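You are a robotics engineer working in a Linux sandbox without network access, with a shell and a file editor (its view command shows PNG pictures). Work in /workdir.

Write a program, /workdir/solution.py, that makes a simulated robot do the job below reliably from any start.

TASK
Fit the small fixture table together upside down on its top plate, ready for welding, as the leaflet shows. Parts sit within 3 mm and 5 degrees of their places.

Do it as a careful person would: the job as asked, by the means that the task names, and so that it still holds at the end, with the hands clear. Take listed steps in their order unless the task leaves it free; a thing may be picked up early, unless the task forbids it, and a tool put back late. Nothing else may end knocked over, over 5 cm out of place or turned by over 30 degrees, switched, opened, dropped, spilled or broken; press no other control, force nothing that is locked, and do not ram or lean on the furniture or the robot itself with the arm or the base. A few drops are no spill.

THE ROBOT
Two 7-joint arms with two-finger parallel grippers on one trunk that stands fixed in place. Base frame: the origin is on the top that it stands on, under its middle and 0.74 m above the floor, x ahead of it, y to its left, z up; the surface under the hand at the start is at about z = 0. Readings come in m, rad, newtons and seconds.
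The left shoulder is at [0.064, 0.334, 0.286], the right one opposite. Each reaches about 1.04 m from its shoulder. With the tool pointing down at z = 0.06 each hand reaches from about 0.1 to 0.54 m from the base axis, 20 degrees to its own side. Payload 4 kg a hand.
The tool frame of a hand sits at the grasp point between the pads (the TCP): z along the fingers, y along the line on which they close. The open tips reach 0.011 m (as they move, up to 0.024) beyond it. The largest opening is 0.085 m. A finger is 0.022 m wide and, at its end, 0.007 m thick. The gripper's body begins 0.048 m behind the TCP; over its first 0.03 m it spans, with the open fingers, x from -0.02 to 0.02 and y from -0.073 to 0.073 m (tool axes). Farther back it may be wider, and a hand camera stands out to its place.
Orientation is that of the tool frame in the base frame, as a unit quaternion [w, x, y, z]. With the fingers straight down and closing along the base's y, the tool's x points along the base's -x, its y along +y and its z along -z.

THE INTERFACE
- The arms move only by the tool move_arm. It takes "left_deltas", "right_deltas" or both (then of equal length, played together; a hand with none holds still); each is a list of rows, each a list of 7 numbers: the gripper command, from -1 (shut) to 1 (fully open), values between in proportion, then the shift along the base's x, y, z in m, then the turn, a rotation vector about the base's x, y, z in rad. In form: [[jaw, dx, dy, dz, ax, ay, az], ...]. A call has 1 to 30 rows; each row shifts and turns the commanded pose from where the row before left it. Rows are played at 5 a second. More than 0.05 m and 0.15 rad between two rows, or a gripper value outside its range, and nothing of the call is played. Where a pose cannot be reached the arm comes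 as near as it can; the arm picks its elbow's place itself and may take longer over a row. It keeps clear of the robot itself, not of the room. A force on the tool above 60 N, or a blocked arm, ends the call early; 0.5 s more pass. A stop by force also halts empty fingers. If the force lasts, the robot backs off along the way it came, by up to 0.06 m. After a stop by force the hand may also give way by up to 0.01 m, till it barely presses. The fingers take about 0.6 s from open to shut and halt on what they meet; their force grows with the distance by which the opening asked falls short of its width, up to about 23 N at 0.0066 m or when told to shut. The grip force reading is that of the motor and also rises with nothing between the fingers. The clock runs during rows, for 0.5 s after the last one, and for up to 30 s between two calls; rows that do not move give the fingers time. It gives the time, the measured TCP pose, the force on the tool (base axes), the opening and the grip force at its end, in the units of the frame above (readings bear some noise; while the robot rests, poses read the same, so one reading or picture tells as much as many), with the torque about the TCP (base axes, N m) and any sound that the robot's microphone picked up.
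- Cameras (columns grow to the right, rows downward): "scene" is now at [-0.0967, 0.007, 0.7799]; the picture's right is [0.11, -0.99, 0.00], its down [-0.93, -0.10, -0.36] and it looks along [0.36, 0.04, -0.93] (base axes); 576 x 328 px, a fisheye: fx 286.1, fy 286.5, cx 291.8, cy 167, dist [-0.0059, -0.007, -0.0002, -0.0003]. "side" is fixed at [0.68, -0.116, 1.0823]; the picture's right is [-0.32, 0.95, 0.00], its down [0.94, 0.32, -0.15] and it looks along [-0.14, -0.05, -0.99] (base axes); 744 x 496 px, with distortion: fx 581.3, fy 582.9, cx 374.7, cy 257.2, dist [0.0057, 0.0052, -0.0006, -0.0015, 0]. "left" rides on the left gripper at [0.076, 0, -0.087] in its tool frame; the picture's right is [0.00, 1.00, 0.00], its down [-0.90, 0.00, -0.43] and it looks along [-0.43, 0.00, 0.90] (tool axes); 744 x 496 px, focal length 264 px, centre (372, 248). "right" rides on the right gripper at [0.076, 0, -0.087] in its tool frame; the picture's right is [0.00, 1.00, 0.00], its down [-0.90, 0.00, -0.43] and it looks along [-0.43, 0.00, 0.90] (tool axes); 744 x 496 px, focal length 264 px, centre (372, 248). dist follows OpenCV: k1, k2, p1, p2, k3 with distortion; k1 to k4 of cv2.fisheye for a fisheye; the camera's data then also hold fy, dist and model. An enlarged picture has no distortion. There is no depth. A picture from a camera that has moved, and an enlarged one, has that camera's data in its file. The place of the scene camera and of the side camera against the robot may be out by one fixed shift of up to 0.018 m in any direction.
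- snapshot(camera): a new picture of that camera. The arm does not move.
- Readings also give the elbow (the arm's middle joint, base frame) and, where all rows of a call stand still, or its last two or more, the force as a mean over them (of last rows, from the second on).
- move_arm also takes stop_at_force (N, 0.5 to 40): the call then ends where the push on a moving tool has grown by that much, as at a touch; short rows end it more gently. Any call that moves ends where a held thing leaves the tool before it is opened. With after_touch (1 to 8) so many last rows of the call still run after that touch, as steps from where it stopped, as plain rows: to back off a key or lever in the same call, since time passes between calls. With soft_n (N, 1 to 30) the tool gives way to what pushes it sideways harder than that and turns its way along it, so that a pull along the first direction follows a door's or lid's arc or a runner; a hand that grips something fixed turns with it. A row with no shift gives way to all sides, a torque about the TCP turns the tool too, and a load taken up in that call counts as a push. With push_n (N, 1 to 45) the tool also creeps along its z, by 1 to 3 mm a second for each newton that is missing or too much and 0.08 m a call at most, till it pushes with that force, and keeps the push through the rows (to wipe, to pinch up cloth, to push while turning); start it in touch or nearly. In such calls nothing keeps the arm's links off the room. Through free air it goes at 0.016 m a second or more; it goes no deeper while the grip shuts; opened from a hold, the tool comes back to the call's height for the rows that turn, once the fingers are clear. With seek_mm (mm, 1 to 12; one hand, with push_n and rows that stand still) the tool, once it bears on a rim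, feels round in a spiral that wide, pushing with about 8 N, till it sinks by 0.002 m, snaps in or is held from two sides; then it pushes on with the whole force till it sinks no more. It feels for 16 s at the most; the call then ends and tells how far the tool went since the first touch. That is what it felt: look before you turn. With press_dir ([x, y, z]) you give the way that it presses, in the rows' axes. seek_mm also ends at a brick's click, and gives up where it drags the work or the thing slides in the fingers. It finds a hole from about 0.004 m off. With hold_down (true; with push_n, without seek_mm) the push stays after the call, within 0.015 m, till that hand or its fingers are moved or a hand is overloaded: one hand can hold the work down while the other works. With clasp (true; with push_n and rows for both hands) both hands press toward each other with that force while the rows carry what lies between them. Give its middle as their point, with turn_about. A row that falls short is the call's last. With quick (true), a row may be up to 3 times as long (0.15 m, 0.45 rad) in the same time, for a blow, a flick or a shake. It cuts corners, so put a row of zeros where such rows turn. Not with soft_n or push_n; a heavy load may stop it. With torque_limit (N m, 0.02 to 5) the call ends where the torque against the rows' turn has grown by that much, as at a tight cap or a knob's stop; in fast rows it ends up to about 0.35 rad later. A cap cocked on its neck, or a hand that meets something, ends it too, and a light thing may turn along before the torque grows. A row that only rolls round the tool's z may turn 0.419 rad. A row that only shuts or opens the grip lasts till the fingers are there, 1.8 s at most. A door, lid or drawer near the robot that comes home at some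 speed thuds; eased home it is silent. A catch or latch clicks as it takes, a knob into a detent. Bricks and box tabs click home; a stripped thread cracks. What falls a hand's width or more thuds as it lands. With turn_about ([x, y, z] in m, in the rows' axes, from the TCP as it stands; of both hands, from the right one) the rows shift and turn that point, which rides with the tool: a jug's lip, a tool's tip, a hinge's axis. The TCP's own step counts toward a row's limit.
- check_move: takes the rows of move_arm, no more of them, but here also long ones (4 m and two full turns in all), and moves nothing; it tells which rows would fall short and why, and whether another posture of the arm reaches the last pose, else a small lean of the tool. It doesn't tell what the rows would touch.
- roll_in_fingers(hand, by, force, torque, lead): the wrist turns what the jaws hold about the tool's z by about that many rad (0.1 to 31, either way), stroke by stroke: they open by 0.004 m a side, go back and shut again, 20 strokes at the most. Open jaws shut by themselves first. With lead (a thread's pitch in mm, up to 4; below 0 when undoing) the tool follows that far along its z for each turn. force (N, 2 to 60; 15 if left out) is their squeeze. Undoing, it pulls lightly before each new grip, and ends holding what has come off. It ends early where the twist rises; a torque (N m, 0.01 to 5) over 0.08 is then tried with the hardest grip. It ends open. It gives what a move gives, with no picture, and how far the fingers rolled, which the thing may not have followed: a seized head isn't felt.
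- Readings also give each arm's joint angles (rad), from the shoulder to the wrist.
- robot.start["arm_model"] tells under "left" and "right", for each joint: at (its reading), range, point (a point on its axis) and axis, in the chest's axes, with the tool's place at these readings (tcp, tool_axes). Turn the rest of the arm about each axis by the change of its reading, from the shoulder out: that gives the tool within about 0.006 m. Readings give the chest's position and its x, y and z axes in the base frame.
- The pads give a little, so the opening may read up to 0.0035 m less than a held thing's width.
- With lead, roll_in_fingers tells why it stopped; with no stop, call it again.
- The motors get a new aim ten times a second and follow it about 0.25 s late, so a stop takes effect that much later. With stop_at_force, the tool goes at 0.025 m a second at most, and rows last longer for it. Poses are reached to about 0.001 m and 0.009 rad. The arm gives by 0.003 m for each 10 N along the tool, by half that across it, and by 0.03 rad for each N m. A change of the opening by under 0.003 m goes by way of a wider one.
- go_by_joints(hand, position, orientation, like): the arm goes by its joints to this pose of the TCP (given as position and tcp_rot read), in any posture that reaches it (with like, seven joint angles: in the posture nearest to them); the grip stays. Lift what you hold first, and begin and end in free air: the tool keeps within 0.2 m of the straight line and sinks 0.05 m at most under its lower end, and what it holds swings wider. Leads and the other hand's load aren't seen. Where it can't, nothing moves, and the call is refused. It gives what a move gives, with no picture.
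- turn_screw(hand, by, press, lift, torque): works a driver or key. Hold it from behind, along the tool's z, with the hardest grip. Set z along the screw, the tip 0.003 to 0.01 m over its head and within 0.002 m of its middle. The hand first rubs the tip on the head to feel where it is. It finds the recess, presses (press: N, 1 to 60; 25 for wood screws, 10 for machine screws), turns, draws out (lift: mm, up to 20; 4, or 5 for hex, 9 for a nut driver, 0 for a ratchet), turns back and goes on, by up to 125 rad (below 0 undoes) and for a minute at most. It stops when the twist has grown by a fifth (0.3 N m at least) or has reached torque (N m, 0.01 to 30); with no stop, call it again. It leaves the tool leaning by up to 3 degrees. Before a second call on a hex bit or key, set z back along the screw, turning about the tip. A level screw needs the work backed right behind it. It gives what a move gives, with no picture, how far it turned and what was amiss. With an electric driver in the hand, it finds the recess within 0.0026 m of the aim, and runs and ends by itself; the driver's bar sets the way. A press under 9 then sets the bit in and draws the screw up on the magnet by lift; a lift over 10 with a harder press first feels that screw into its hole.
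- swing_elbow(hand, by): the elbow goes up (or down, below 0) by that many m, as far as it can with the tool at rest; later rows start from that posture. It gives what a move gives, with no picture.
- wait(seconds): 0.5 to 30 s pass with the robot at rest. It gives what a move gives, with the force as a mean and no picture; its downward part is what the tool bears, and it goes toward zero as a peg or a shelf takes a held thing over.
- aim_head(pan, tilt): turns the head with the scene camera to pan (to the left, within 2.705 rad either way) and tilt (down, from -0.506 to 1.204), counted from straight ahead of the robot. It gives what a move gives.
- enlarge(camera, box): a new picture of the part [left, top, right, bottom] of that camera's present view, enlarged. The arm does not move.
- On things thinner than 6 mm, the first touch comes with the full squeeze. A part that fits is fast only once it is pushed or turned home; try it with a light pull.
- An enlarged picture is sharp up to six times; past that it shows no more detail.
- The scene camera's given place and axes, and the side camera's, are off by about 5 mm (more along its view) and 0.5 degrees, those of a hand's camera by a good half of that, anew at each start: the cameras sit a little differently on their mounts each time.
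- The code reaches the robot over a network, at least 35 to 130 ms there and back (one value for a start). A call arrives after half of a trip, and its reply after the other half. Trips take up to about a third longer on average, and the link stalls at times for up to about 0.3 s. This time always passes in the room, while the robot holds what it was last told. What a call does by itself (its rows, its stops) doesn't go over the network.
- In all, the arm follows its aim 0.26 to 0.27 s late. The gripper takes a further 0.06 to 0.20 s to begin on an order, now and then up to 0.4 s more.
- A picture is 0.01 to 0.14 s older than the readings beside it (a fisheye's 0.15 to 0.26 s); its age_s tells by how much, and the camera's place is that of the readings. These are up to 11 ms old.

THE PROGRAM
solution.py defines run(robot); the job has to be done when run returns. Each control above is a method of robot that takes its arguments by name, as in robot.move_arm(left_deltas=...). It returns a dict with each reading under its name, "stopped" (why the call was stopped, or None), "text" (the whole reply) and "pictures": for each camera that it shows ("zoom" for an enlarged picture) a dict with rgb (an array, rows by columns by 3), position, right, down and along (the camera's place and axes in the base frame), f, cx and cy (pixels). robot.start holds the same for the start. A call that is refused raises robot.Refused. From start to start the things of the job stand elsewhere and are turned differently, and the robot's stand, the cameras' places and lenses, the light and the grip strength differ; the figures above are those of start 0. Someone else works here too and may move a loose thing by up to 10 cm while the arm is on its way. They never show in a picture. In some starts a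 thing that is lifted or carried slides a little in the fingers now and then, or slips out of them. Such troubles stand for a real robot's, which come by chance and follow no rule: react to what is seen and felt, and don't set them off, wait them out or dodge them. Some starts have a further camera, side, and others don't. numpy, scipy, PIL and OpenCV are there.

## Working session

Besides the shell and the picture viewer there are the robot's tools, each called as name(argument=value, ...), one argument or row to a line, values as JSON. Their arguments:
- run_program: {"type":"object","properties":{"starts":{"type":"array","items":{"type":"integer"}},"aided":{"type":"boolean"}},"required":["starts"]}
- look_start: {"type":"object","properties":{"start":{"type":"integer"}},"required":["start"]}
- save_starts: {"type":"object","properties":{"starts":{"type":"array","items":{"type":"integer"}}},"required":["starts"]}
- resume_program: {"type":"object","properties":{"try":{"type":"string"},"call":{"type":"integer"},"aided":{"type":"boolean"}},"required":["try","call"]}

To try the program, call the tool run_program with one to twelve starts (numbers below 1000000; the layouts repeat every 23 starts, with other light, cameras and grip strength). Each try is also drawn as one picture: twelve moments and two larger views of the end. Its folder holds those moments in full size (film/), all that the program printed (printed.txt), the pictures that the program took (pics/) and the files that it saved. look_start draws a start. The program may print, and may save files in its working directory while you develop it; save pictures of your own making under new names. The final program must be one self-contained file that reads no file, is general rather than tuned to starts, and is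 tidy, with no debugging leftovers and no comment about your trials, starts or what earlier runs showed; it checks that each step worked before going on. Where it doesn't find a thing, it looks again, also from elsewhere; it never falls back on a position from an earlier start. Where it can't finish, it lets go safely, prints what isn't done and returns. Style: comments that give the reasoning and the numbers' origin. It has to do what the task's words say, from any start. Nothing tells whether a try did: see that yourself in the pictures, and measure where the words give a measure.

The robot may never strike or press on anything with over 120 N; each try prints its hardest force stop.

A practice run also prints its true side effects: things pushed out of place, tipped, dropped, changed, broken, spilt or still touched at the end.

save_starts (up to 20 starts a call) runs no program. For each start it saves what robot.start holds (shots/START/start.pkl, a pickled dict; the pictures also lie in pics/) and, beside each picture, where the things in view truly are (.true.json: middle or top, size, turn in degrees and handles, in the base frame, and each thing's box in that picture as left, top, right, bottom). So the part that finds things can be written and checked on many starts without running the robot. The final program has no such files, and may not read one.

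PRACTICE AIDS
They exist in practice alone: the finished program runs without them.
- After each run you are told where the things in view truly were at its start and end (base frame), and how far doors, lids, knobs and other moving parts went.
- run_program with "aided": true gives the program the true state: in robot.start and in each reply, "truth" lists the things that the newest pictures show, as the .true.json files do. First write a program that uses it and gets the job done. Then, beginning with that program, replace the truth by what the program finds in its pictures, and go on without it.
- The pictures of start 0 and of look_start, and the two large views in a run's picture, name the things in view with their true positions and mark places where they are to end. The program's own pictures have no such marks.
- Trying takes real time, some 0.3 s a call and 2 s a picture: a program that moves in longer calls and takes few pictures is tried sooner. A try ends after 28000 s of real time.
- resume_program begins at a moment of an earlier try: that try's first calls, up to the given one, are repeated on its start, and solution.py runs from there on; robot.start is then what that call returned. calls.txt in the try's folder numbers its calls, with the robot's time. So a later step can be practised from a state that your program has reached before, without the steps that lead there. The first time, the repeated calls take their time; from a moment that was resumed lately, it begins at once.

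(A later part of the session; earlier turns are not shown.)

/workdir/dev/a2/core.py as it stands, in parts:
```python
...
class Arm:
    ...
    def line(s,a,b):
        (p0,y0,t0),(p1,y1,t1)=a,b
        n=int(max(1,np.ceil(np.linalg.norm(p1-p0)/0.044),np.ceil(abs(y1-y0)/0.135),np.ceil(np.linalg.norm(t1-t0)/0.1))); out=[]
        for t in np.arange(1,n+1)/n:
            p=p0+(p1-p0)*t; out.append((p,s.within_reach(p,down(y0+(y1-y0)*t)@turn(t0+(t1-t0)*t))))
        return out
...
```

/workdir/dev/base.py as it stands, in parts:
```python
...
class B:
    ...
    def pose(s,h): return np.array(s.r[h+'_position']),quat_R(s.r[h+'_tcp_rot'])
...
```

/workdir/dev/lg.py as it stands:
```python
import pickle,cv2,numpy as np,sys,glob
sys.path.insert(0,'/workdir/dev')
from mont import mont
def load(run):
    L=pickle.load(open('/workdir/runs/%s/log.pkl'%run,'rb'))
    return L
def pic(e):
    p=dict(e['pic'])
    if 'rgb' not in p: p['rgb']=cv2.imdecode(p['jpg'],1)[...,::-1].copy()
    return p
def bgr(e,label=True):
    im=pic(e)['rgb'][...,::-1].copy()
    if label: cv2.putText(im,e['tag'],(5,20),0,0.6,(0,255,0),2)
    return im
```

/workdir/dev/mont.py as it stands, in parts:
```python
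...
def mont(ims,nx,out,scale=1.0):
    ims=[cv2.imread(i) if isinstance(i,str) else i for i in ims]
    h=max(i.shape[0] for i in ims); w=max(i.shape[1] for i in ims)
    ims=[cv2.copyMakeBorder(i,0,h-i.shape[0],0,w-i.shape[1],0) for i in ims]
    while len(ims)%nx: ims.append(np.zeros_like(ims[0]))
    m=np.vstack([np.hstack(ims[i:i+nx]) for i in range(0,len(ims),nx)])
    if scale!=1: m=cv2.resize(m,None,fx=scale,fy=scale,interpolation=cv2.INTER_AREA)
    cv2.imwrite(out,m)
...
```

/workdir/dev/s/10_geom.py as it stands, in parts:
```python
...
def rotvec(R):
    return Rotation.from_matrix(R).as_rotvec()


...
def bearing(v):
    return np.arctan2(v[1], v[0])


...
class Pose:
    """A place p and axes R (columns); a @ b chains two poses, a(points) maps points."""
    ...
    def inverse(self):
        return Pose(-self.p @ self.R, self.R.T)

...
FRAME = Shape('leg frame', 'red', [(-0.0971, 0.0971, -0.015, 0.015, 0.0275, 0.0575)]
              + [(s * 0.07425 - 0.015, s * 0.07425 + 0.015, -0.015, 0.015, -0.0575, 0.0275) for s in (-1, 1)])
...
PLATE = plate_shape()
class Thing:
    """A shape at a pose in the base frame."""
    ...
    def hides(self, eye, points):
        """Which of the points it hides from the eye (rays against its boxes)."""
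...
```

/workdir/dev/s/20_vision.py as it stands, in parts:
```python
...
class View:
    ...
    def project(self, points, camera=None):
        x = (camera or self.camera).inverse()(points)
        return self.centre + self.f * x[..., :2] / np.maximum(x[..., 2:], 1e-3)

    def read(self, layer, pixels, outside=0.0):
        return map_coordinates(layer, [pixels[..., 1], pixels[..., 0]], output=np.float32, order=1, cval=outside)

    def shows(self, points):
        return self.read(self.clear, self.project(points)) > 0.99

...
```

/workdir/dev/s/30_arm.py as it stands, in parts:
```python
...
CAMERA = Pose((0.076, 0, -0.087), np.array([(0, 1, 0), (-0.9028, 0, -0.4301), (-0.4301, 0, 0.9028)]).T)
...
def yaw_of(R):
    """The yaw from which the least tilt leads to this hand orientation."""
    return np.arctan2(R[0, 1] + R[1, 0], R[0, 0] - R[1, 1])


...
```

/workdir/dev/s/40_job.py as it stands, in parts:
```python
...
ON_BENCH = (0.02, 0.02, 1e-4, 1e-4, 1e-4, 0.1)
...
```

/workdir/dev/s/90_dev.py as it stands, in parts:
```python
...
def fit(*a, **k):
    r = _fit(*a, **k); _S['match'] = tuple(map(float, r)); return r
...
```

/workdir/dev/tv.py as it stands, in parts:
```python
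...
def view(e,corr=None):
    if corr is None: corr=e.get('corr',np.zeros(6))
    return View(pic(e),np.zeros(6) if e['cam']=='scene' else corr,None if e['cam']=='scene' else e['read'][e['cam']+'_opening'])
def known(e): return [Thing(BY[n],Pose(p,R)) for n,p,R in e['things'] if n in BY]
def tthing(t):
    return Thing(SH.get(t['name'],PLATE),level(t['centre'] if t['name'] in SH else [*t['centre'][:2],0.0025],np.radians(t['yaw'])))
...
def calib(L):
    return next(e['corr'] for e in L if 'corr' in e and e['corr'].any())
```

View /tmp/a.png

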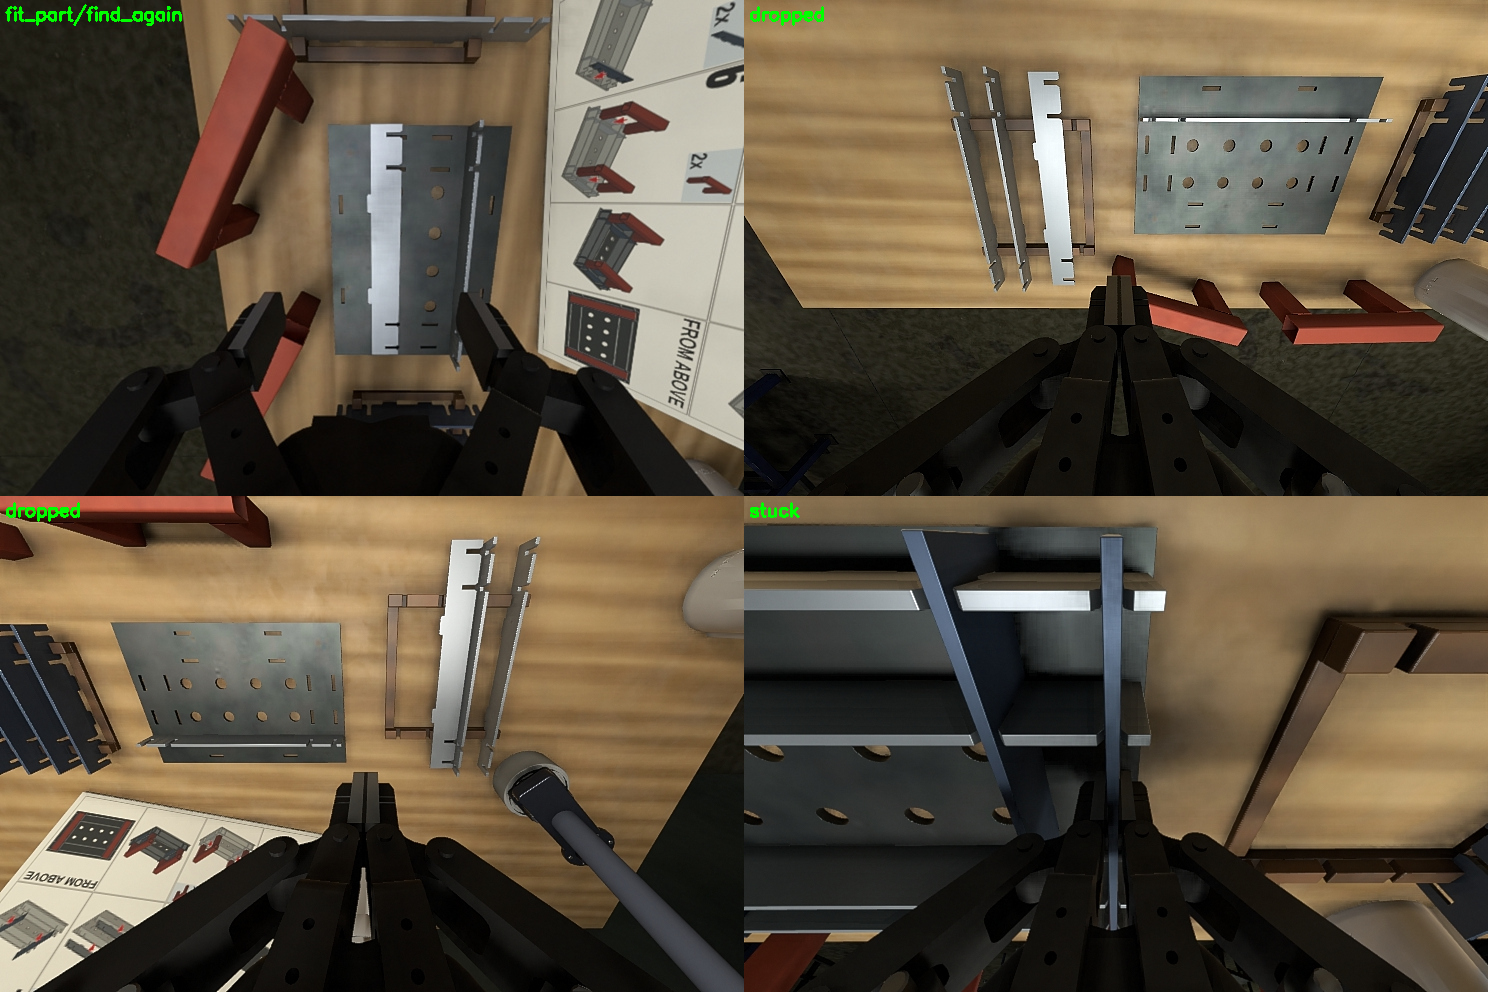

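```bash
cd /workdir; cat > /tmp/t3.py <<'E'
exec(open('/workdir/dev/tv.py').read())
for run in ('016_start30','016_start24'):
    L=load(run); c=calib(L)
    E=[e for e in L if e['cam']!='scene' and e['tag'].split('/')[-1] in('calibrate','seat','overview','pick') and e['n']<190]
    P0=[t for t in known(E[6]) if t.shape is PLATE][0].pose
    print(run,c*1e3)
    for e in E:
        v=view(e,c); K=known(e); P=Thing(PLATE,P0)
        m=fit(P,[v],[k for k in K if k.shape is not PLATE],ON_BENCH,0.004)
        h=e['cam']; w,x,y,z=e['read'][h+'_tcp_rot']; T=Pose(e['read'][h+'_position'],Rotation.from_quat([x,y,z,w]).as_matrix())
        D=(T@CAMERA).inverse()@v.given
        d=P0.inverse()@P.pose
        print(e['n'],e['tag'].split('/')[-1][:5],'%.2f %.2f'%m,'d',d.p[:2]*1e3,'%.2f'%np.degrees(rotvec(d.R)[2]),'yaw %.0f z %.2f'%(np.degrees(yaw_of(T.R)),v.camera.p[2]),'age',e['pic'].get('age_s'),'cam-tool',D.p*1e3,rotvec(D.R)*1e3)
E
python /tmp/t3.py
```

```text
016_start30 [-1.38 -2.11 -5.19  1.21  0.71 -8.78]
9 calib 0.96 0.91 d [0.09 0.2 ] 0.02 yaw -45 z 0.42 age 0.139 cam-tool [ 0.27 -0.83  0.3 ] [-0.17 -2.08 -1.06]
11 calib 0.97 0.99 d [-0.16  0.12] -0.10 yaw 45 z 0.42 age 0.112 cam-tool [ 0.39 -0.13  0.28] [ 2.29 -1.52 -0.25]
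13 calib 0.98 0.94 d [ 0.15 -0.09] -0.10 yaw 99 z 0.24 age 0.111 cam-tool [ 0.42 -0.11  0.6 ] [-0.6   1.14  1.37]
15 calib 0.96 0.88 d [0.02 0.08] 0.07 yaw 27 z 0.19 age 0.133 cam-tool [ 0.3  -0.4   0.33] [ 0.59 -0.83 -0.96]
17 calib 0.97 0.90 d [-0.1  -0.22] 0.09 yaw -46 z 0.24 age 0.131 cam-tool [ 0.07 -0.8   0.19] [-0.61 -2.04 -1.06]
19 pick 0.86 0.89 d [0.58 2.02] -0.06 yaw -45 z 0.31 age 0.136 cam-tool [ 0.31 -0.71  0.23] [ 0.58 -1.29 -0.24]
25 seat 0.98 0.92 d [-0.11 -0.13] -0.01 yaw 45 z 0.27 age 0.135 cam-tool [ 0.3  -0.06  0.14] [1.09 0.9  1.31]
34 overv 0.99 0.91 d [0.95 0.43] -0.15 yaw -44 z 0.30 age 0.13 cam-tool [ 0.16 -0.61  0.47] [ 0.95 -0.91  0.2 ]
36 pick 0.89 0.74 d [-1.44  2.25] -0.18 yaw -44 z 0.31 age 0.124 cam-tool [-0.07 -0.6   0.32] [ 1.11 -0.15 -0.57]
42 seat 0.92 0.95 d [0.52 0.97] -0.16 yaw 46 z 0.27 age 0.11 cam-tool [ 0.43 -0.56  0.72] [ 0.77  0.04 -1.91]
50 overv 1.00 0.94 d [ 0.51 -0.2 ] -0.01 yaw -45 z 0.30 age 0.119 cam-tool [ 0.16 -0.84  0.35] [-0.36  0.36 -0.2 ]
58 pick 0.81 0.80 d [1.91 0.56] -0.08 yaw 32 z 0.31 age 0.139 cam-tool [ 0.49 -0.7   0.6 ] [ 0.33 -1.9  -0.03]
63 pick 0.75 0.86 d [ 1.34 -0.95] -0.12 yaw 32 z 0.31 age 0.127 cam-tool [ 0.48 -0.09  0.14] [2.43 1.25 0.28]
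68 pick 0.82 0.76 d [1.55 0.18] -0.13 yaw 32 z 0.31 age 0.137 cam-tool [ 0.35 -0.09  0.48] [ 1.9   0.11 -0.11]
70 pick 0.87 0.59 d [ 2.15 -1.26] -0.17 yaw -45 z 0.31 age 0.113 cam-tool [ 0.17 -0.97  0.61] [-1.1  -1.94  1.14]
82 pick 0.70 0.41 d [-0.27 -3.81] 0.05 yaw -108 z 0.24 age 0.114 cam-tool [-0.54 -1.12  0.15] [-1.5   0.   -1.13]
84 pick 0.89 0.88 d [-0.02  0.85] -0.16 yaw -108 z 0.24 age 0.126 cam-tool [-0.56 -0.53  0.18] [-0.39 -0.42  0.18]
89 pick 0.91 0.83 d [0.07 1.71] -0.01 yaw -45 z 0.31 age 0.121 cam-tool [ 0.25 -0.4   0.04] [0.42 0.03 0.68]
95 seat 0.93 0.83 d [-0.51 -0.92] 0.02 yaw 45 z 0.27 age 0.131 cam-tool [ 0.42 -0.44  0.53] [-0.12  2.33 -0.27]
109 seat 0.90 0.80 d [-0.72 -0.13] 0.02 yaw 46 z 0.27 age 0.119 cam-tool [ 0.5  -0.71  0.59] [ 0.77  0.08 -1.39]
116 overv 0.68 0.92 d [ 0.4  -0.32] 0.10 yaw -44 z 0.30 age 0.126 cam-tool [ 0.35 -0.89  0.21] [-0.76  0.05 -0.75]
120 pick 0.95 0.93 d [0.6  1.85] 0.09 yaw -45 z 0.31 age 0.119 cam-tool [-0.12 -0.92  0.24] [-1.07 -0.05 -0.48]
126 seat 0.96 0.91 d [0.31 1.17] -0.15 yaw 46 z 0.27 age 0.12 cam-tool [ 0.64 -0.58  0.66] [ 1.24 -2.8  -0.63]
133 overv 0.43 0.94 d [ 1.22 -0.31] 0.08 yaw -45 z 0.30 age 0.11 cam-tool [-0.25 -0.61  0.34] [ 0.29 -1.52 -1.23]
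135 pick 0.57 0.47 d [-0.35 -1.95] -0.05 yaw -45 z 0.31 age 0.125 cam-tool [ 0.25 -0.48  0.6 ] [-0.33 -2.06 -3.57]
141 seat 0.90 0.73 d [0.13 0.15] -0.07 yaw -45 z 0.27 age 0.14 cam-tool [ 0.11 -0.91  0.07] [-0.57 -0.98 -1.49]
155 seat 0.92 0.78 d [0.02 1.05] -0.09 yaw -44 z 0.27 age 0.123 cam-tool [ 0.27 -0.78  0.12] [-0.52  0.36 -1.03]
180 overv 0.53 0.98 d [ 1.04 -0.2 ] -0.04 yaw -45 z 0.31 age 0.129 cam-tool [ 0.13 -0.83  0.46] [-0.5  -2.74 -0.7 ]
182 pick 0.65 0.71 d [ 0.85 -2.2 ] -0.04 yaw -45 z 0.31 age 0.128 cam-tool [ 0.08 -0.69  0.23] [-0.28 -0.54  0.21]
188 seat 0.82 0.64 d [ 0.38 -0.71] -0.05 yaw -45 z 0.27 age 0.13 cam-tool [-0.05 -0.71  0.59] [-0.72 -0.05 -1.46]
016_start24 [ 0.1   0.82  7.25  0.39 -3.85 -7.1 ]
9 calib 0.95 0.91 d [-0.01  0.23] -0.01 yaw -90 z 0.42 age 0.053 cam-tool [-0.12 -0.76  0.65] [-0.77  1.14 -1.31]
11 calib 0.96 0.99 d [0.11 0.08] -0.00 yaw -1 z 0.41 age 0.034 cam-tool [0.36 0.13 0.35] [ 0.46 -0.63 -1.48]
13 calib 0.97 0.94 d [ 0.01 -0.05] 0.05 yaw 53 z 0.23 age 0.053 cam-tool [0.03 0.09 0.65] [ 0.69 -0.53 -3.35]
15 calib 0.99 0.99 d [-0.01  0.05] -0.05 yaw -19 z 0.18 age 0.036 cam-tool [0.49 0.08 1.25] [-0.69 -1.83 -2.17]
17 calib 0.95 0.98 d [-0.04 -0.07] 0.00 yaw -90 z 0.23 age 0.053 cam-tool [ 0.32 -0.9   0.22] [-2.13  1.17 -1.63]
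19 pick 0.95 0.92 d [-0.29 -1.27] -0.02 yaw -90 z 0.30 age 0.028 cam-tool [ 0.73 -1.09  0.65] [-2.06 -1.06  0.26]
25 seat 0.94 0.97 d [-0.13  0.1 ] -0.01 yaw -0 z 0.26 age 0.031 cam-tool [ 0.15 -0.42  1.18] [-1.15  0.43 -0.17]
32 overv 1.00 0.93 d [ 0.21 -0.16] -0.02 yaw -90 z 0.29 age 0.034 cam-tool [ 0.31 -0.93  0.32] [-0.4   2.09 -2.83]
34 pick 0.92 0.58 d [-0.12 -1.14] -0.27 yaw 91 z 0.29 age 0.028 cam-tool [-0.12 -0.18  0.39] [ 1.39 -0.2   0.56]
40 seat 0.89 0.90 d [0.49 0.32] -0.12 yaw 0 z 0.24 age 0.051 cam-tool [ 0.17 -0.52  0.64] [-1.34  0.62 -2.92]
48 overv 1.00 0.94 d [0.22 0.05] -0.04 yaw -90 z 0.29 age 0.054 cam-tool [ 0.23 -0.74  0.5 ] [-0.89  1.69 -0.89]
54 pick 0.98 0.98 d [-0.15 -1.08] -0.03 yaw -90 z 0.30 age 0.049 cam-tool [ 0.47 -0.86  0.51] [-0.55 -0.99 -2.79]
60 seat 0.92 0.97 d [-0.24 -0.14] -0.01 yaw 0 z 0.26 age 0.053 cam-tool [ 0.58 -0.41  1.03] [-0.55  1.02  1.37]
67 overv 0.82 0.92 d [ 0.23 -0.01] 0.02 yaw -90 z 0.29 age 0.035 cam-tool [ 0.56 -1.11  0.54] [-2.03 -0.21  0.02]
69 pick 0.90 0.73 d [-0.3  -1.69] -0.23 yaw 91 z 0.30 age 0.028 cam-tool [-0.23 -0.08 -0.25] [-0.25  0.82  0.21]
75 seat 0.73 0.90 d [0.82 0.46] 0.00 yaw 0 z 0.24 age 0.03 cam-tool [ 0.02 -0.53  0.52] [-0.56  0.63 -3.57]
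85 overv 0.87 0.95 d [0.36 0.33] -0.01 yaw -90 z 0.29 age 0.027 cam-tool [-0.17 -0.67  0.46] [-2.73 -0.45 -2.  ]
87 pick 0.93 0.95 d [0.26 0.95] -0.01 yaw -90 z 0.30 age 0.036 cam-tool [-0.09 -0.77  0.01] [ 0.94  1.7  -1.13]
93 seat 0.84 0.87 d [-0.04  0.27] -0.00 yaw -90 z 0.26 age 0.031 cam-tool [ 0.49 -0.94  0.08] [-1.93  1.43 -0.73]
102 overv 0.96 0.97 d [ 0.19 -0.1 ] 0.02 yaw -89 z 0.29 age 0.045 cam-tool [ 0.39 -1.17  0.36] [-1.61  1.12 -1.58]
104 pick 0.84 0.93 d [0.   1.44] 0.01 yaw -90 z 0.30 age 0.03 cam-tool [ 0.62 -0.76  0.27] [-1.76  1.24  1.42]
110 seat 0.77 0.88 d [ 0.35 -0.65] -0.07 yaw -89 z 0.25 age 0.036 cam-tool [ 0.42 -1.01  0.17] [-1.43 -1.28 -0.21]
117 overv 0.96 0.97 d [ 0.31 -0.15] -0.02 yaw -90 z 0.29 age 0.036 cam-tool [ 0.41 -1.02  0.52] [-1.76 -0.98 -2.29]
119 pick 0.91 0.82 d [-0.69  1.24] -0.12 yaw -90 z 0.30 age 0.048 cam-tool [ 0.53 -1.17  0.2 ] [-2.77  2.2   0.39]
125 seat 0.89 0.86 d [0.44 0.34] -0.14 yaw -90 z 0.25 age 0.023 cam-tool [ 0.5  -0.91  0.3 ] [-0.84  0.68 -1.39]
133 overv 0.97 0.80 d [0.48 0.11] -0.03 yaw -90 z 0.29 age 0.035 cam-tool [ 0.32 -0.71  0.32] [-1.06 -0.76 -4.02]
135 pick 0.87 0.92 d [-0.24  1.77] -0.03 yaw -90 z 0.30 age 0.039 cam-tool [-0.1  -0.84  0.22] [-1.1   3.08 -1.16]
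141 seat 0.79 0.88 d [ 0.28 -0.81] -0.04 yaw -89 z 0.24 age 0.033 cam-tool [ 0.79 -1.1   0.05] [-0.6  -2.78 -2.81]
148 overv 0.97 0.75 d [ 0.3 -0.1] -0.02 yaw -90 z 0.29 age 0.044 cam-tool [ 0.34 -0.77  0.5 ] [-1.89 -0.42 -1.79]
150 pick 0.97 0.85 d [ 1.08 -0.49] -0.14 yaw -13 z 0.37 age 0.043 cam-tool [ 0.74 -0.09  0.27] [ 0.56 -1.89 -2.01]
160 pick 0.97 0.88 d [ 1.06 -0.49] -0.07 yaw -13 z 0.37 age 0.045 cam-tool [ 0.79 -0.28  0.57] [-1.16 -1.22 -0.57]
162 pick 0.71 0.82 d [1.2 1. ] -0.04 yaw -15 z 0.37 age 0.024 cam-tool [ 0.48 -0.44  0.52] [ 0.01 -0.76 -0.69]
168 seat 0.47 0.22 d [0.7  0.08] 0.04 yaw -90 z 0.32 age 0.024 cam-tool [ 0.15 -0.95 -0.01] [-0.12  1.31 -2.83]
175 overv 0.99 0.98 d [ 0.44 -0.11] -0.07 yaw -90 z 0.29 age 0.022 cam-tool [ 0.06 -0.61  0.62] [-1.12  0.77 -2.44]
179 pick 1.00 0.83 d [ 1.09 -0.41] -0.00 yaw -13 z 0.37 age 0.038 cam-tool [ 0.43 -0.32  0.58] [ 0.13  0.01 -1.89]
183 pick 0.83 0.86 d [ 0.97 -0.37] -0.13 yaw -13 z 0.37 age 0.054 cam-tool [ 0.37 -0.35  0.48] [-0.77 -0.14 -0.08]
187 pick 0.97 0.86 d [ 1.19 -0.62] -0.14 yaw -13 z 0.37 age 0.037 cam-tool [ 0.56 -0.3   0.33] [ 0.32  0.32 -0.93]
```

```bash
cd /workdir; cat > /tmp/t3.py <<'E'
exec(open('/workdir/dev/tv.py').read())
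for run,ns in (('016_start30',(9,11,13,15,17,19,135)),('016_start24',(9,11,13,15,17,19,104))):
    L=load(run); c=calib(L)
    E=[e for e in L if e['cam']!='scene' and e['tag'].split('/')[-1] in('calibrate','seat','overview','pick') and e['n']<150]
    P=[t for t in known(E[6]) if t.shape is PLATE][0]
    V=[view(e,c) for e in E if e['n'] in ns]
    print(fit(P,V,[],ON_BENCH,0.01,calibrate=True),fit(P,V,[],ON_BENCH,0.003,calibrate=True)); P0=P.pose
    er=V[0].given.inverse()@V[0].camera; c=np.r_[er.p,rotvec(er.R)]
    print(run,c*1e3,P0.p*1e3,np.degrees(bearing(P0.R[:,0])))
    for e in E:
        v=view(e,c); K=known(e); P=Thing(PLATE,P0)
        m=fit(P,[v],[k for k in K if k.shape is not PLATE],ON_BENCH,0.004)
        d=P0.inverse()@P.pose
        print(e['n'],e['tag'].split('/')[-1][:5],'d',d.p[:2]*1e3,'%.2f'%np.degrees(rotvec(d.R)[2]),end=' | ')
    print()
E
python /tmp/t3.py
```

```text
(np.float64(0.8933231005372217), np.float64(0.8521199586349535)) (np.float64(0.8933231005372217), np.float64(0.8531540847983454))
016_start30 [-1.42 -2.15 -5.19  1.03  0.78 -2.56] [414.21 222.68   2.47] 45.07519466829224
9 calib d [0.16 0.21] 0.02 | 11 calib d [-0.19  0.15] -0.10 | 13 calib d [ 0.19 -0.07] -0.09 | 15 calib d [-0.01  0.08] 0.08 | 17 calib d [-0.14 -0.19] 0.11 | 19 pick d [ 0.02 -0.07] -0.09 | 25 seat d [ 0.21 -0.42] 0.05 | 34 overv d [0.39 0.47] -0.13 | 36 pick d [-1.71 -0.21] -0.29 | 42 seat d [0.22 0.76] -0.10 | 50 overv d [-0.07 -0.17] 0.01 | 58 pick d [0.59 0.95] -0.01 | 63 pick d [ 0.02 -0.49] -0.07 | 68 pick d [0.22 0.63] -0.10 | 70 pick d [0.78 0.76] -0.14 | 82 pick d [-0.12 -1.53] 0.08 | 84 pick d [ 0.11 -0.21] -0.16 | 89 pick d [-0.26 -0.05] -0.08 | 95 seat d [-0.01 -1.25] 0.10 | 109 seat d [-0.21 -0.43] 0.13 | 116 overv d [-0.15 -0.29] 0.12 | 120 pick d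 [0.38 0.31] 0.07 | 126 seat d [-0.14  0.91] -0.08 | 133 overv d [ 0.68 -0.16] 0.05 | 135 pick d [ 1.99 -0.27] 0.11 | 141 seat d [-0.2  -0.35] -0.05 | 
(np.float64(0.9188191881918819), np.float64(0.9265873015873016)) (np.float64(0.9180811808118081), np.float64(0.9265873015873016))
016_start24 [ 0.23  0.78  7.3   0.28 -4.66 -2.34] [449.67 134.86   2.46] 0.032645731364841606
9 calib d [0.15 0.14] -0.01 | 11 calib d [0.13 0.24] -0.00 | 13 calib d [ 0.   -0.06] 0.05 | 15 calib d [ 0.   -0.01] -0.05 | 17 calib d [ 0.01 -0.11] 0.00 | 19 pick d [-0.42  0.06] -0.03 | 25 seat d [ 0.13 -0.09] 0.01 | 32 overv d [-0.12 -0.18] -0.02 | 34 pick d [-0.15  0.74] -0.33 | 40 seat d [ 0.26 -0.08] -0.09 | 48 overv d [-0.11  0.03] -0.03 | 54 pick d [-0.29  0.02] -0.03 | 60 seat d [ 0.17 -0.36] 0.00 | 67 overv d [-0.09 -0.04] 0.03 | 69 pick d [-0.33 -0.31] -0.08 | 75 seat d [0.41 0.13] 0.01 | 85 overv d [0.01 0.44] 0.07 | 87 pick d [ 0.29 -0.1 ] 0.01 | 93 seat d [-0.29 -0.22] 0.01 | 102 overv d [-0.14 -0.19] 0.06 | 104 pick d [0.   0.11] 0.01 | 110 seat d [ 0.08 -0.23] -0.04 | 117 overv d [-0.01 -0.16] -0.01 | 119 pick d [-0.77 -0.26] -0.10 | 125 seat d [ 0.02 -0.23] -0.09 | 133 overv d [0.17 0.1 ] 0.08 | 135 pick d [-0.32 -0.04] -0.10 | 141 seat d [-0.09 -0.21] -0.01 | 148 overv d [ 0.1  -0.11] 0.00 | 
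```

```bash
cd /workdir; cat > /tmp/t2.py <<'E'
exec(open('/workdir/dev/tv.py').read())
import os
rng=np.random.default_rng(0)
for run in sorted(os.listdir('runs')):
    if not run.startswith(('013','016')): continue
    L=load(run); D={}
    for e in L[::2]:
        if e['cam']=='scene' or not e.get('truth') or not any(k in e['tag'] for k in('above','placed','overview','pick','cal')): continue
        v=view(e,np.zeros(6) if 'corr' not in e else None)
        r,g,b=np.log(cv2.GaussianBlur(v.rgb,(0,0),0.6)).transpose(2,0,1)
        TT=[tthing(t) for t in e['truth'] if t['name']!='leaflet' and t['tilt']<3]
        for T in TT:
            if T.shape is FRAME: continue
            h=T.shape.half[0]*.6
            if T.shape is PLATE: S={'plate':np.c_[rng.uniform(-.09,.09,60),rng.uniform(-.01,.01,60),np.full(60,.0026)]}
            else:
                s=np.sign(T.pose.inverse()(v.camera.p)[1]); S={}
                if abs(T.pose.inverse()(v.camera.p)[1])>0.12: S[T.shape.name[:2]+'face']=np.c_[rng.uniform(-h*.6,h*.6,30),np.full(30,.0021*s),rng.uniform(-.005,.008,30)]
            for k,P in S.items():
                P=T.pose(P); ok=v.shows(P)
                for o in TT: ok&=~o.hides(v.camera.p,P)
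                px=v.project(P[ok])
                if ok.sum()>5: D.setdefault(k,[]).append(np.c_[v.read(b-r,px),v.read(b-g,px),np.exp(v.read(g,px))])
    print(run,' | '.join('%s b-r %s b-g %s g %s'%(k,*[np.percentile(np.vstack(D[k])[:,i],[5,50,95]).round(2 if i<2 else 0) for i in range(3)]) for k in ('plate','shface') if k in D))
E
python /tmp/t2.py
```

```text
013_start0 plate b-r [0.03 0.08 0.12] b-g [-0.05 -0.01  0.02] g [ 54.  74. 156.] | shface b-r [0.11 0.43 0.52] b-g [0.05 0.21 0.25] g [22. 30. 39.]
013_start1 plate b-r [0.02 0.07 0.11] b-g [-0.03 -0.01  0.02] g [ 61.  97. 155.] | shface b-r [-0.1   0.06  0.42] b-g [-0.06  0.05  0.2 ] g [31. 38. 46.]
013_start10 plate b-r [0.01 0.06 0.08] b-g [-0.04 -0.02  0.  ] g [ 68. 109. 150.] | shface b-r [-0.    0.02  0.07] b-g [-0.01  0.01  0.05] g [26. 27. 28.]
013_start11 plate b-r [0.01 0.06 0.1 ] b-g [-0.05 -0.01  0.02] g [ 59. 106. 160.] | shface b-r [-0.07  0.36  0.47] b-g [-0.04  0.19  0.25] g [21. 27. 46.]
013_start12 plate b-r [0.01 0.05 0.08] b-g [-0.05 -0.02  0.01] g [ 59. 105. 163.] | shface b-r [-0.02  0.34  0.44] b-g [-0.02  0.18  0.25] g [21. 30. 43.]
013_start2 plate b-r [0.01 0.06 0.09] b-g [-0.04 -0.02  0.01] g [ 59.  92. 167.] | shface b-r [-0.14  0.    0.28] b-g [-0.11 -0.01  0.15] g [24. 39. 45.]
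013_start22 plate b-r [0.   0.05 0.07] b-g [-0.03 -0.01  0.01] g [ 97. 138. 158.] | shface b-r [-0.19 -0.1  -0.06] b-g [-0.08 -0.06 -0.03] g [23. 26. 28.]
013_start5 plate b-r [0.01 0.04 0.08] b-g [-0.05 -0.02  0.01] g [ 58. 103. 158.] | shface b-r [-0.05  0.35  0.45] b-g [-0.02  0.18  0.27] g [19. 33. 45.]
013_start6 plate b-r [0.   0.04 0.08] b-g [-0.05 -0.02  0.01] g [ 59. 113. 167.] | shface b-r [0.08 0.41 0.48] b-g [0.06 0.2  0.25] g [20. 29. 41.]
013_start7 plate b-r [0.02 0.06 0.09] b-g [-0.04 -0.01  0.01] g [ 54.  74. 147.] | shface b-r [-0.02  0.15  0.29] b-g [-0.01  0.09  0.17] g [34. 37. 39.]
013_start8 plate b-r [0.   0.06 0.1 ] b-g [-0.05 -0.02  0.01] g [ 45. 133. 200.] | shface b-r [-0.4  -0.06  0.39] b-g [-0.27 -0.05  0.22] g [31. 40. 50.]
013_start9 plate b-r [0.02 0.06 0.1 ] b-g [-0.05 -0.02  0.01] g [ 60. 122. 163.] | shface b-r [0.02 0.06 0.14] b-g [-0.04  0.01  0.07] g [24. 25. 27.]
016_start24 plate b-r [0.04 0.08 0.1 ] b-g [-0.03 -0.    0.02] g [ 61.  81. 143.] | shface b-r [-0.17  0.1   0.46] b-g [-0.09  0.07  0.24] g [15. 38. 46.]
016_start28 plate b-r [0.03 0.07 0.12] b-g [-0.05 -0.01  0.03] g [ 46.  95. 138.] | shface b-r [-0.13 -0.03  0.04] b-g [-0.11 -0.04  0.02] g [26. 32. 37.]
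016_start30 plate b-r [0.01 0.05 0.08] b-g [-0.04 -0.01  0.02] g [ 51.  80. 164.] | shface b-r [-0.03  0.23  0.4 ] b-g [-0.01  0.15  0.22] g [28. 38. 51.]
```

```bash
cd /workdir; cat > /tmp/t1.py <<'E'
exec(open('/workdir/dev/tv.py').read())
L=load('016_start24')
ims=[]
for e in L:
    if e['n'] in (110,141):
        v=view(e); K=known(e)
        im=cv2.resize(np.clip(v.rgb[...,::-1],0,255).astype('u1'),None,fx=2,fy=2,interpolation=cv2.INTER_CUBIC)
        c=np.array([0.7495,0.175,0])
        for box,col in ([(-0.09,0.09,s*0.0885-0.007,s*0.0885+0.007,0,0.018),(0,255,0)] for s in(-1,1)):
            pass
        boxes=[(-0.09,0.09,s*0.0885-0.007,s*0.0885+0.007,0,0.018) for s in (-1,1)]+[(s*0.085-0.005,s*0.085+0.005,-0.082,0.082,0,0.008) for s in (-1,1)]
        for b in boxes:
            P=np.array(list(itertools.product(b[0:2],b[2:4],b[4:6])))+c; u=(v.project(P)+.5)*2-.5
            for i,j in itertools.combinations(range(8),2):
                if bin(i^j).count('1')==1: cv2.line(im,tuple(np.int32(u[i]*16)),tuple(np.int32(u[j]*16)),(0,255,0),1,cv2.LINE_AA,4)
        u=np.int32(v.project(c)*2); ims.append(cv2.resize(im[max(0,u[1]-230):u[1]+230,max(0,u[0]-220):u[0]+220],None,fx=1.7,fy=1.7,interpolation=cv2.INTER_CUBIC))
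mont(ims,2,'/tmp/a.png')
E
python /tmp/t1.py
```

```text
(no output)
```

View /tmp/a.png

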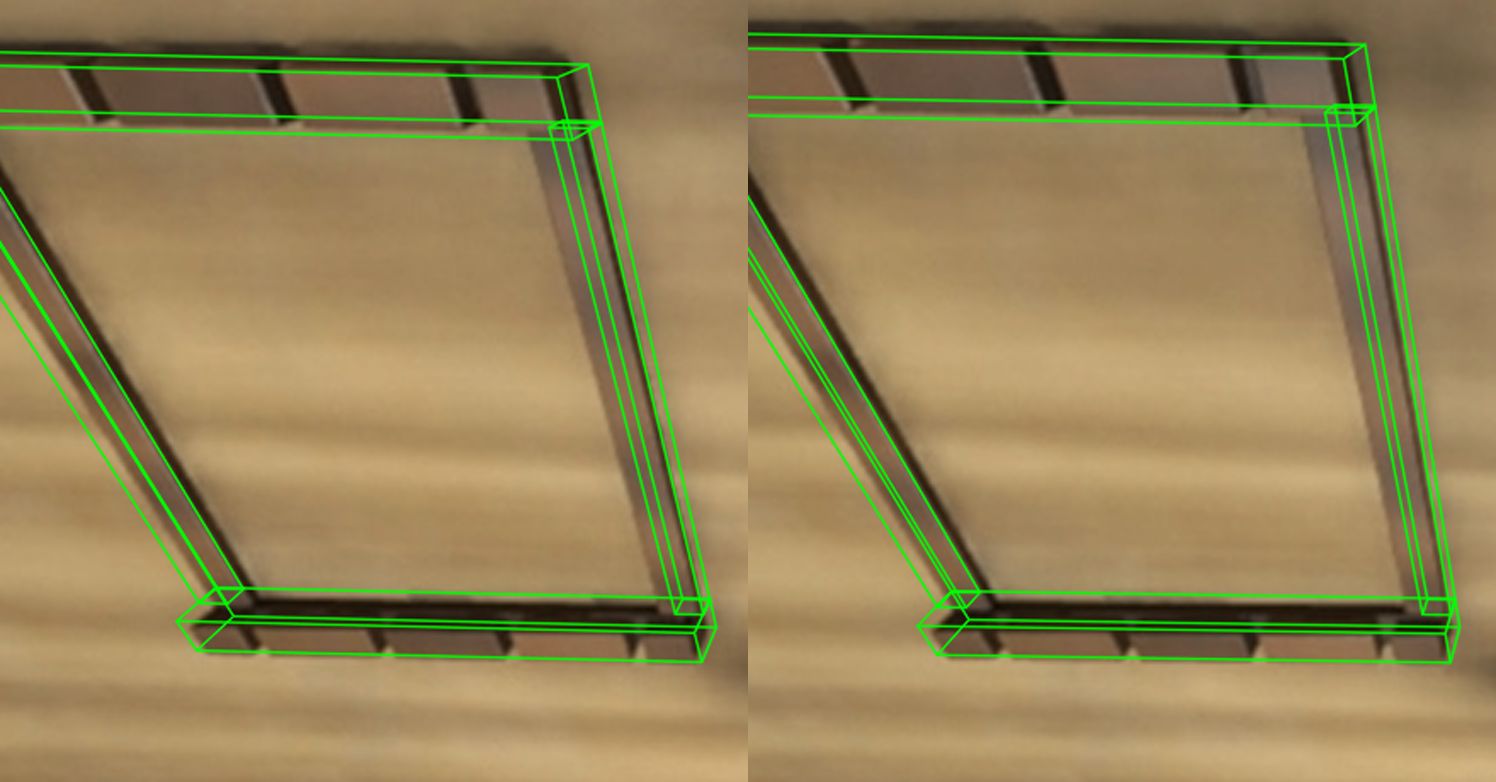

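```bash
cd /workdir; cat > /tmp/t1.py <<'E'
exec(open('/workdir/dev/tv.py').read())
import os
ims=[]
for run in ('016_start24','016_start30','013_start0','013_start8','013_start11','013_start22'):
    L=load(run); E=[e for e in L if e['cam']=='scene']
    print(run,len(E),[ (e['tag'],pic(e)['rgb'].shape) for e in E][:3])
    if E: ims.append(cv2.resize(bgr(E[0]),(496,496)))
    print([t for e in L for t in (e.get('truth') or []) if t['name']=='leaflet'][:1])
mont(ims,3,'/tmp/a.png')
E
python /tmp/t1.py
```

```text
016_start24 1 [('survey/head_view', (576, 576, 3))]
[{'name': 'leaflet', 'centre': [0.536, -0.139, 0.133], 'size': [0.42, 0.193, 0.265], 'yaw': -176.0, 'tilt': 0, 'foot_top_z': [0.0, 0.265]}]
016_start30 1 [('survey/head_view', (576, 576, 3))]
[{'name': 'leaflet', 'centre': [0.287, 0.526, 0.133], 'size': [0.42, 0.193, 0.265], 'yaw': 31.0, 'tilt': 0, 'foot_top_z': [0.0, 0.265]}]
013_start0 17 [('survey', (576, 576, 3)), ('survey', (328, 576, 3)), ('extra', (328, 576, 3))]
[{'name': 'leaflet', 'centre': [0.294, -0.53, 0.133], 'size': [0.42, 0.193, 0.265], 'yaw': 123.0, 'tilt': 0, 'foot_top_z': [0.0, 0.265]}]
013_start8 10 [('survey', (576, 576, 3)), ('survey', (328, 576, 3)), ('extra', (328, 576, 3))]
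[{'name': 'leaflet', 'centre': [0.367, -0.143, 0.133], 'size': [0.42, 0.193, 0.265], 'yaw': 168.0, 'tilt': 0, 'foot_top_z': [0.0, 0.265]}]
013_start11 20 [('survey', (576, 576, 3)), ('survey', (328, 576, 3)), ('extra', (328, 576, 3))]
[{'name': 'leaflet', 'centre': [0.565, -0.142, 0.133], 'size': [0.42, 0.193, 0.265], 'yaw': -174.0, 'tilt': 0, 'foot_top_z': [0.0, 0.265]}]
013_start22 3 [('survey', (576, 576, 3)), ('survey', (328, 576, 3)), ('extra', (328, 576, 3))]
[{'name': 'leaflet', 'centre': [0.348, -0.156, 0.133], 'size': [0.42, 0.193, 0.265], 'yaw': -171.0, 'tilt': 0, 'foot_top_z': [0.0, 0.265]}]
```

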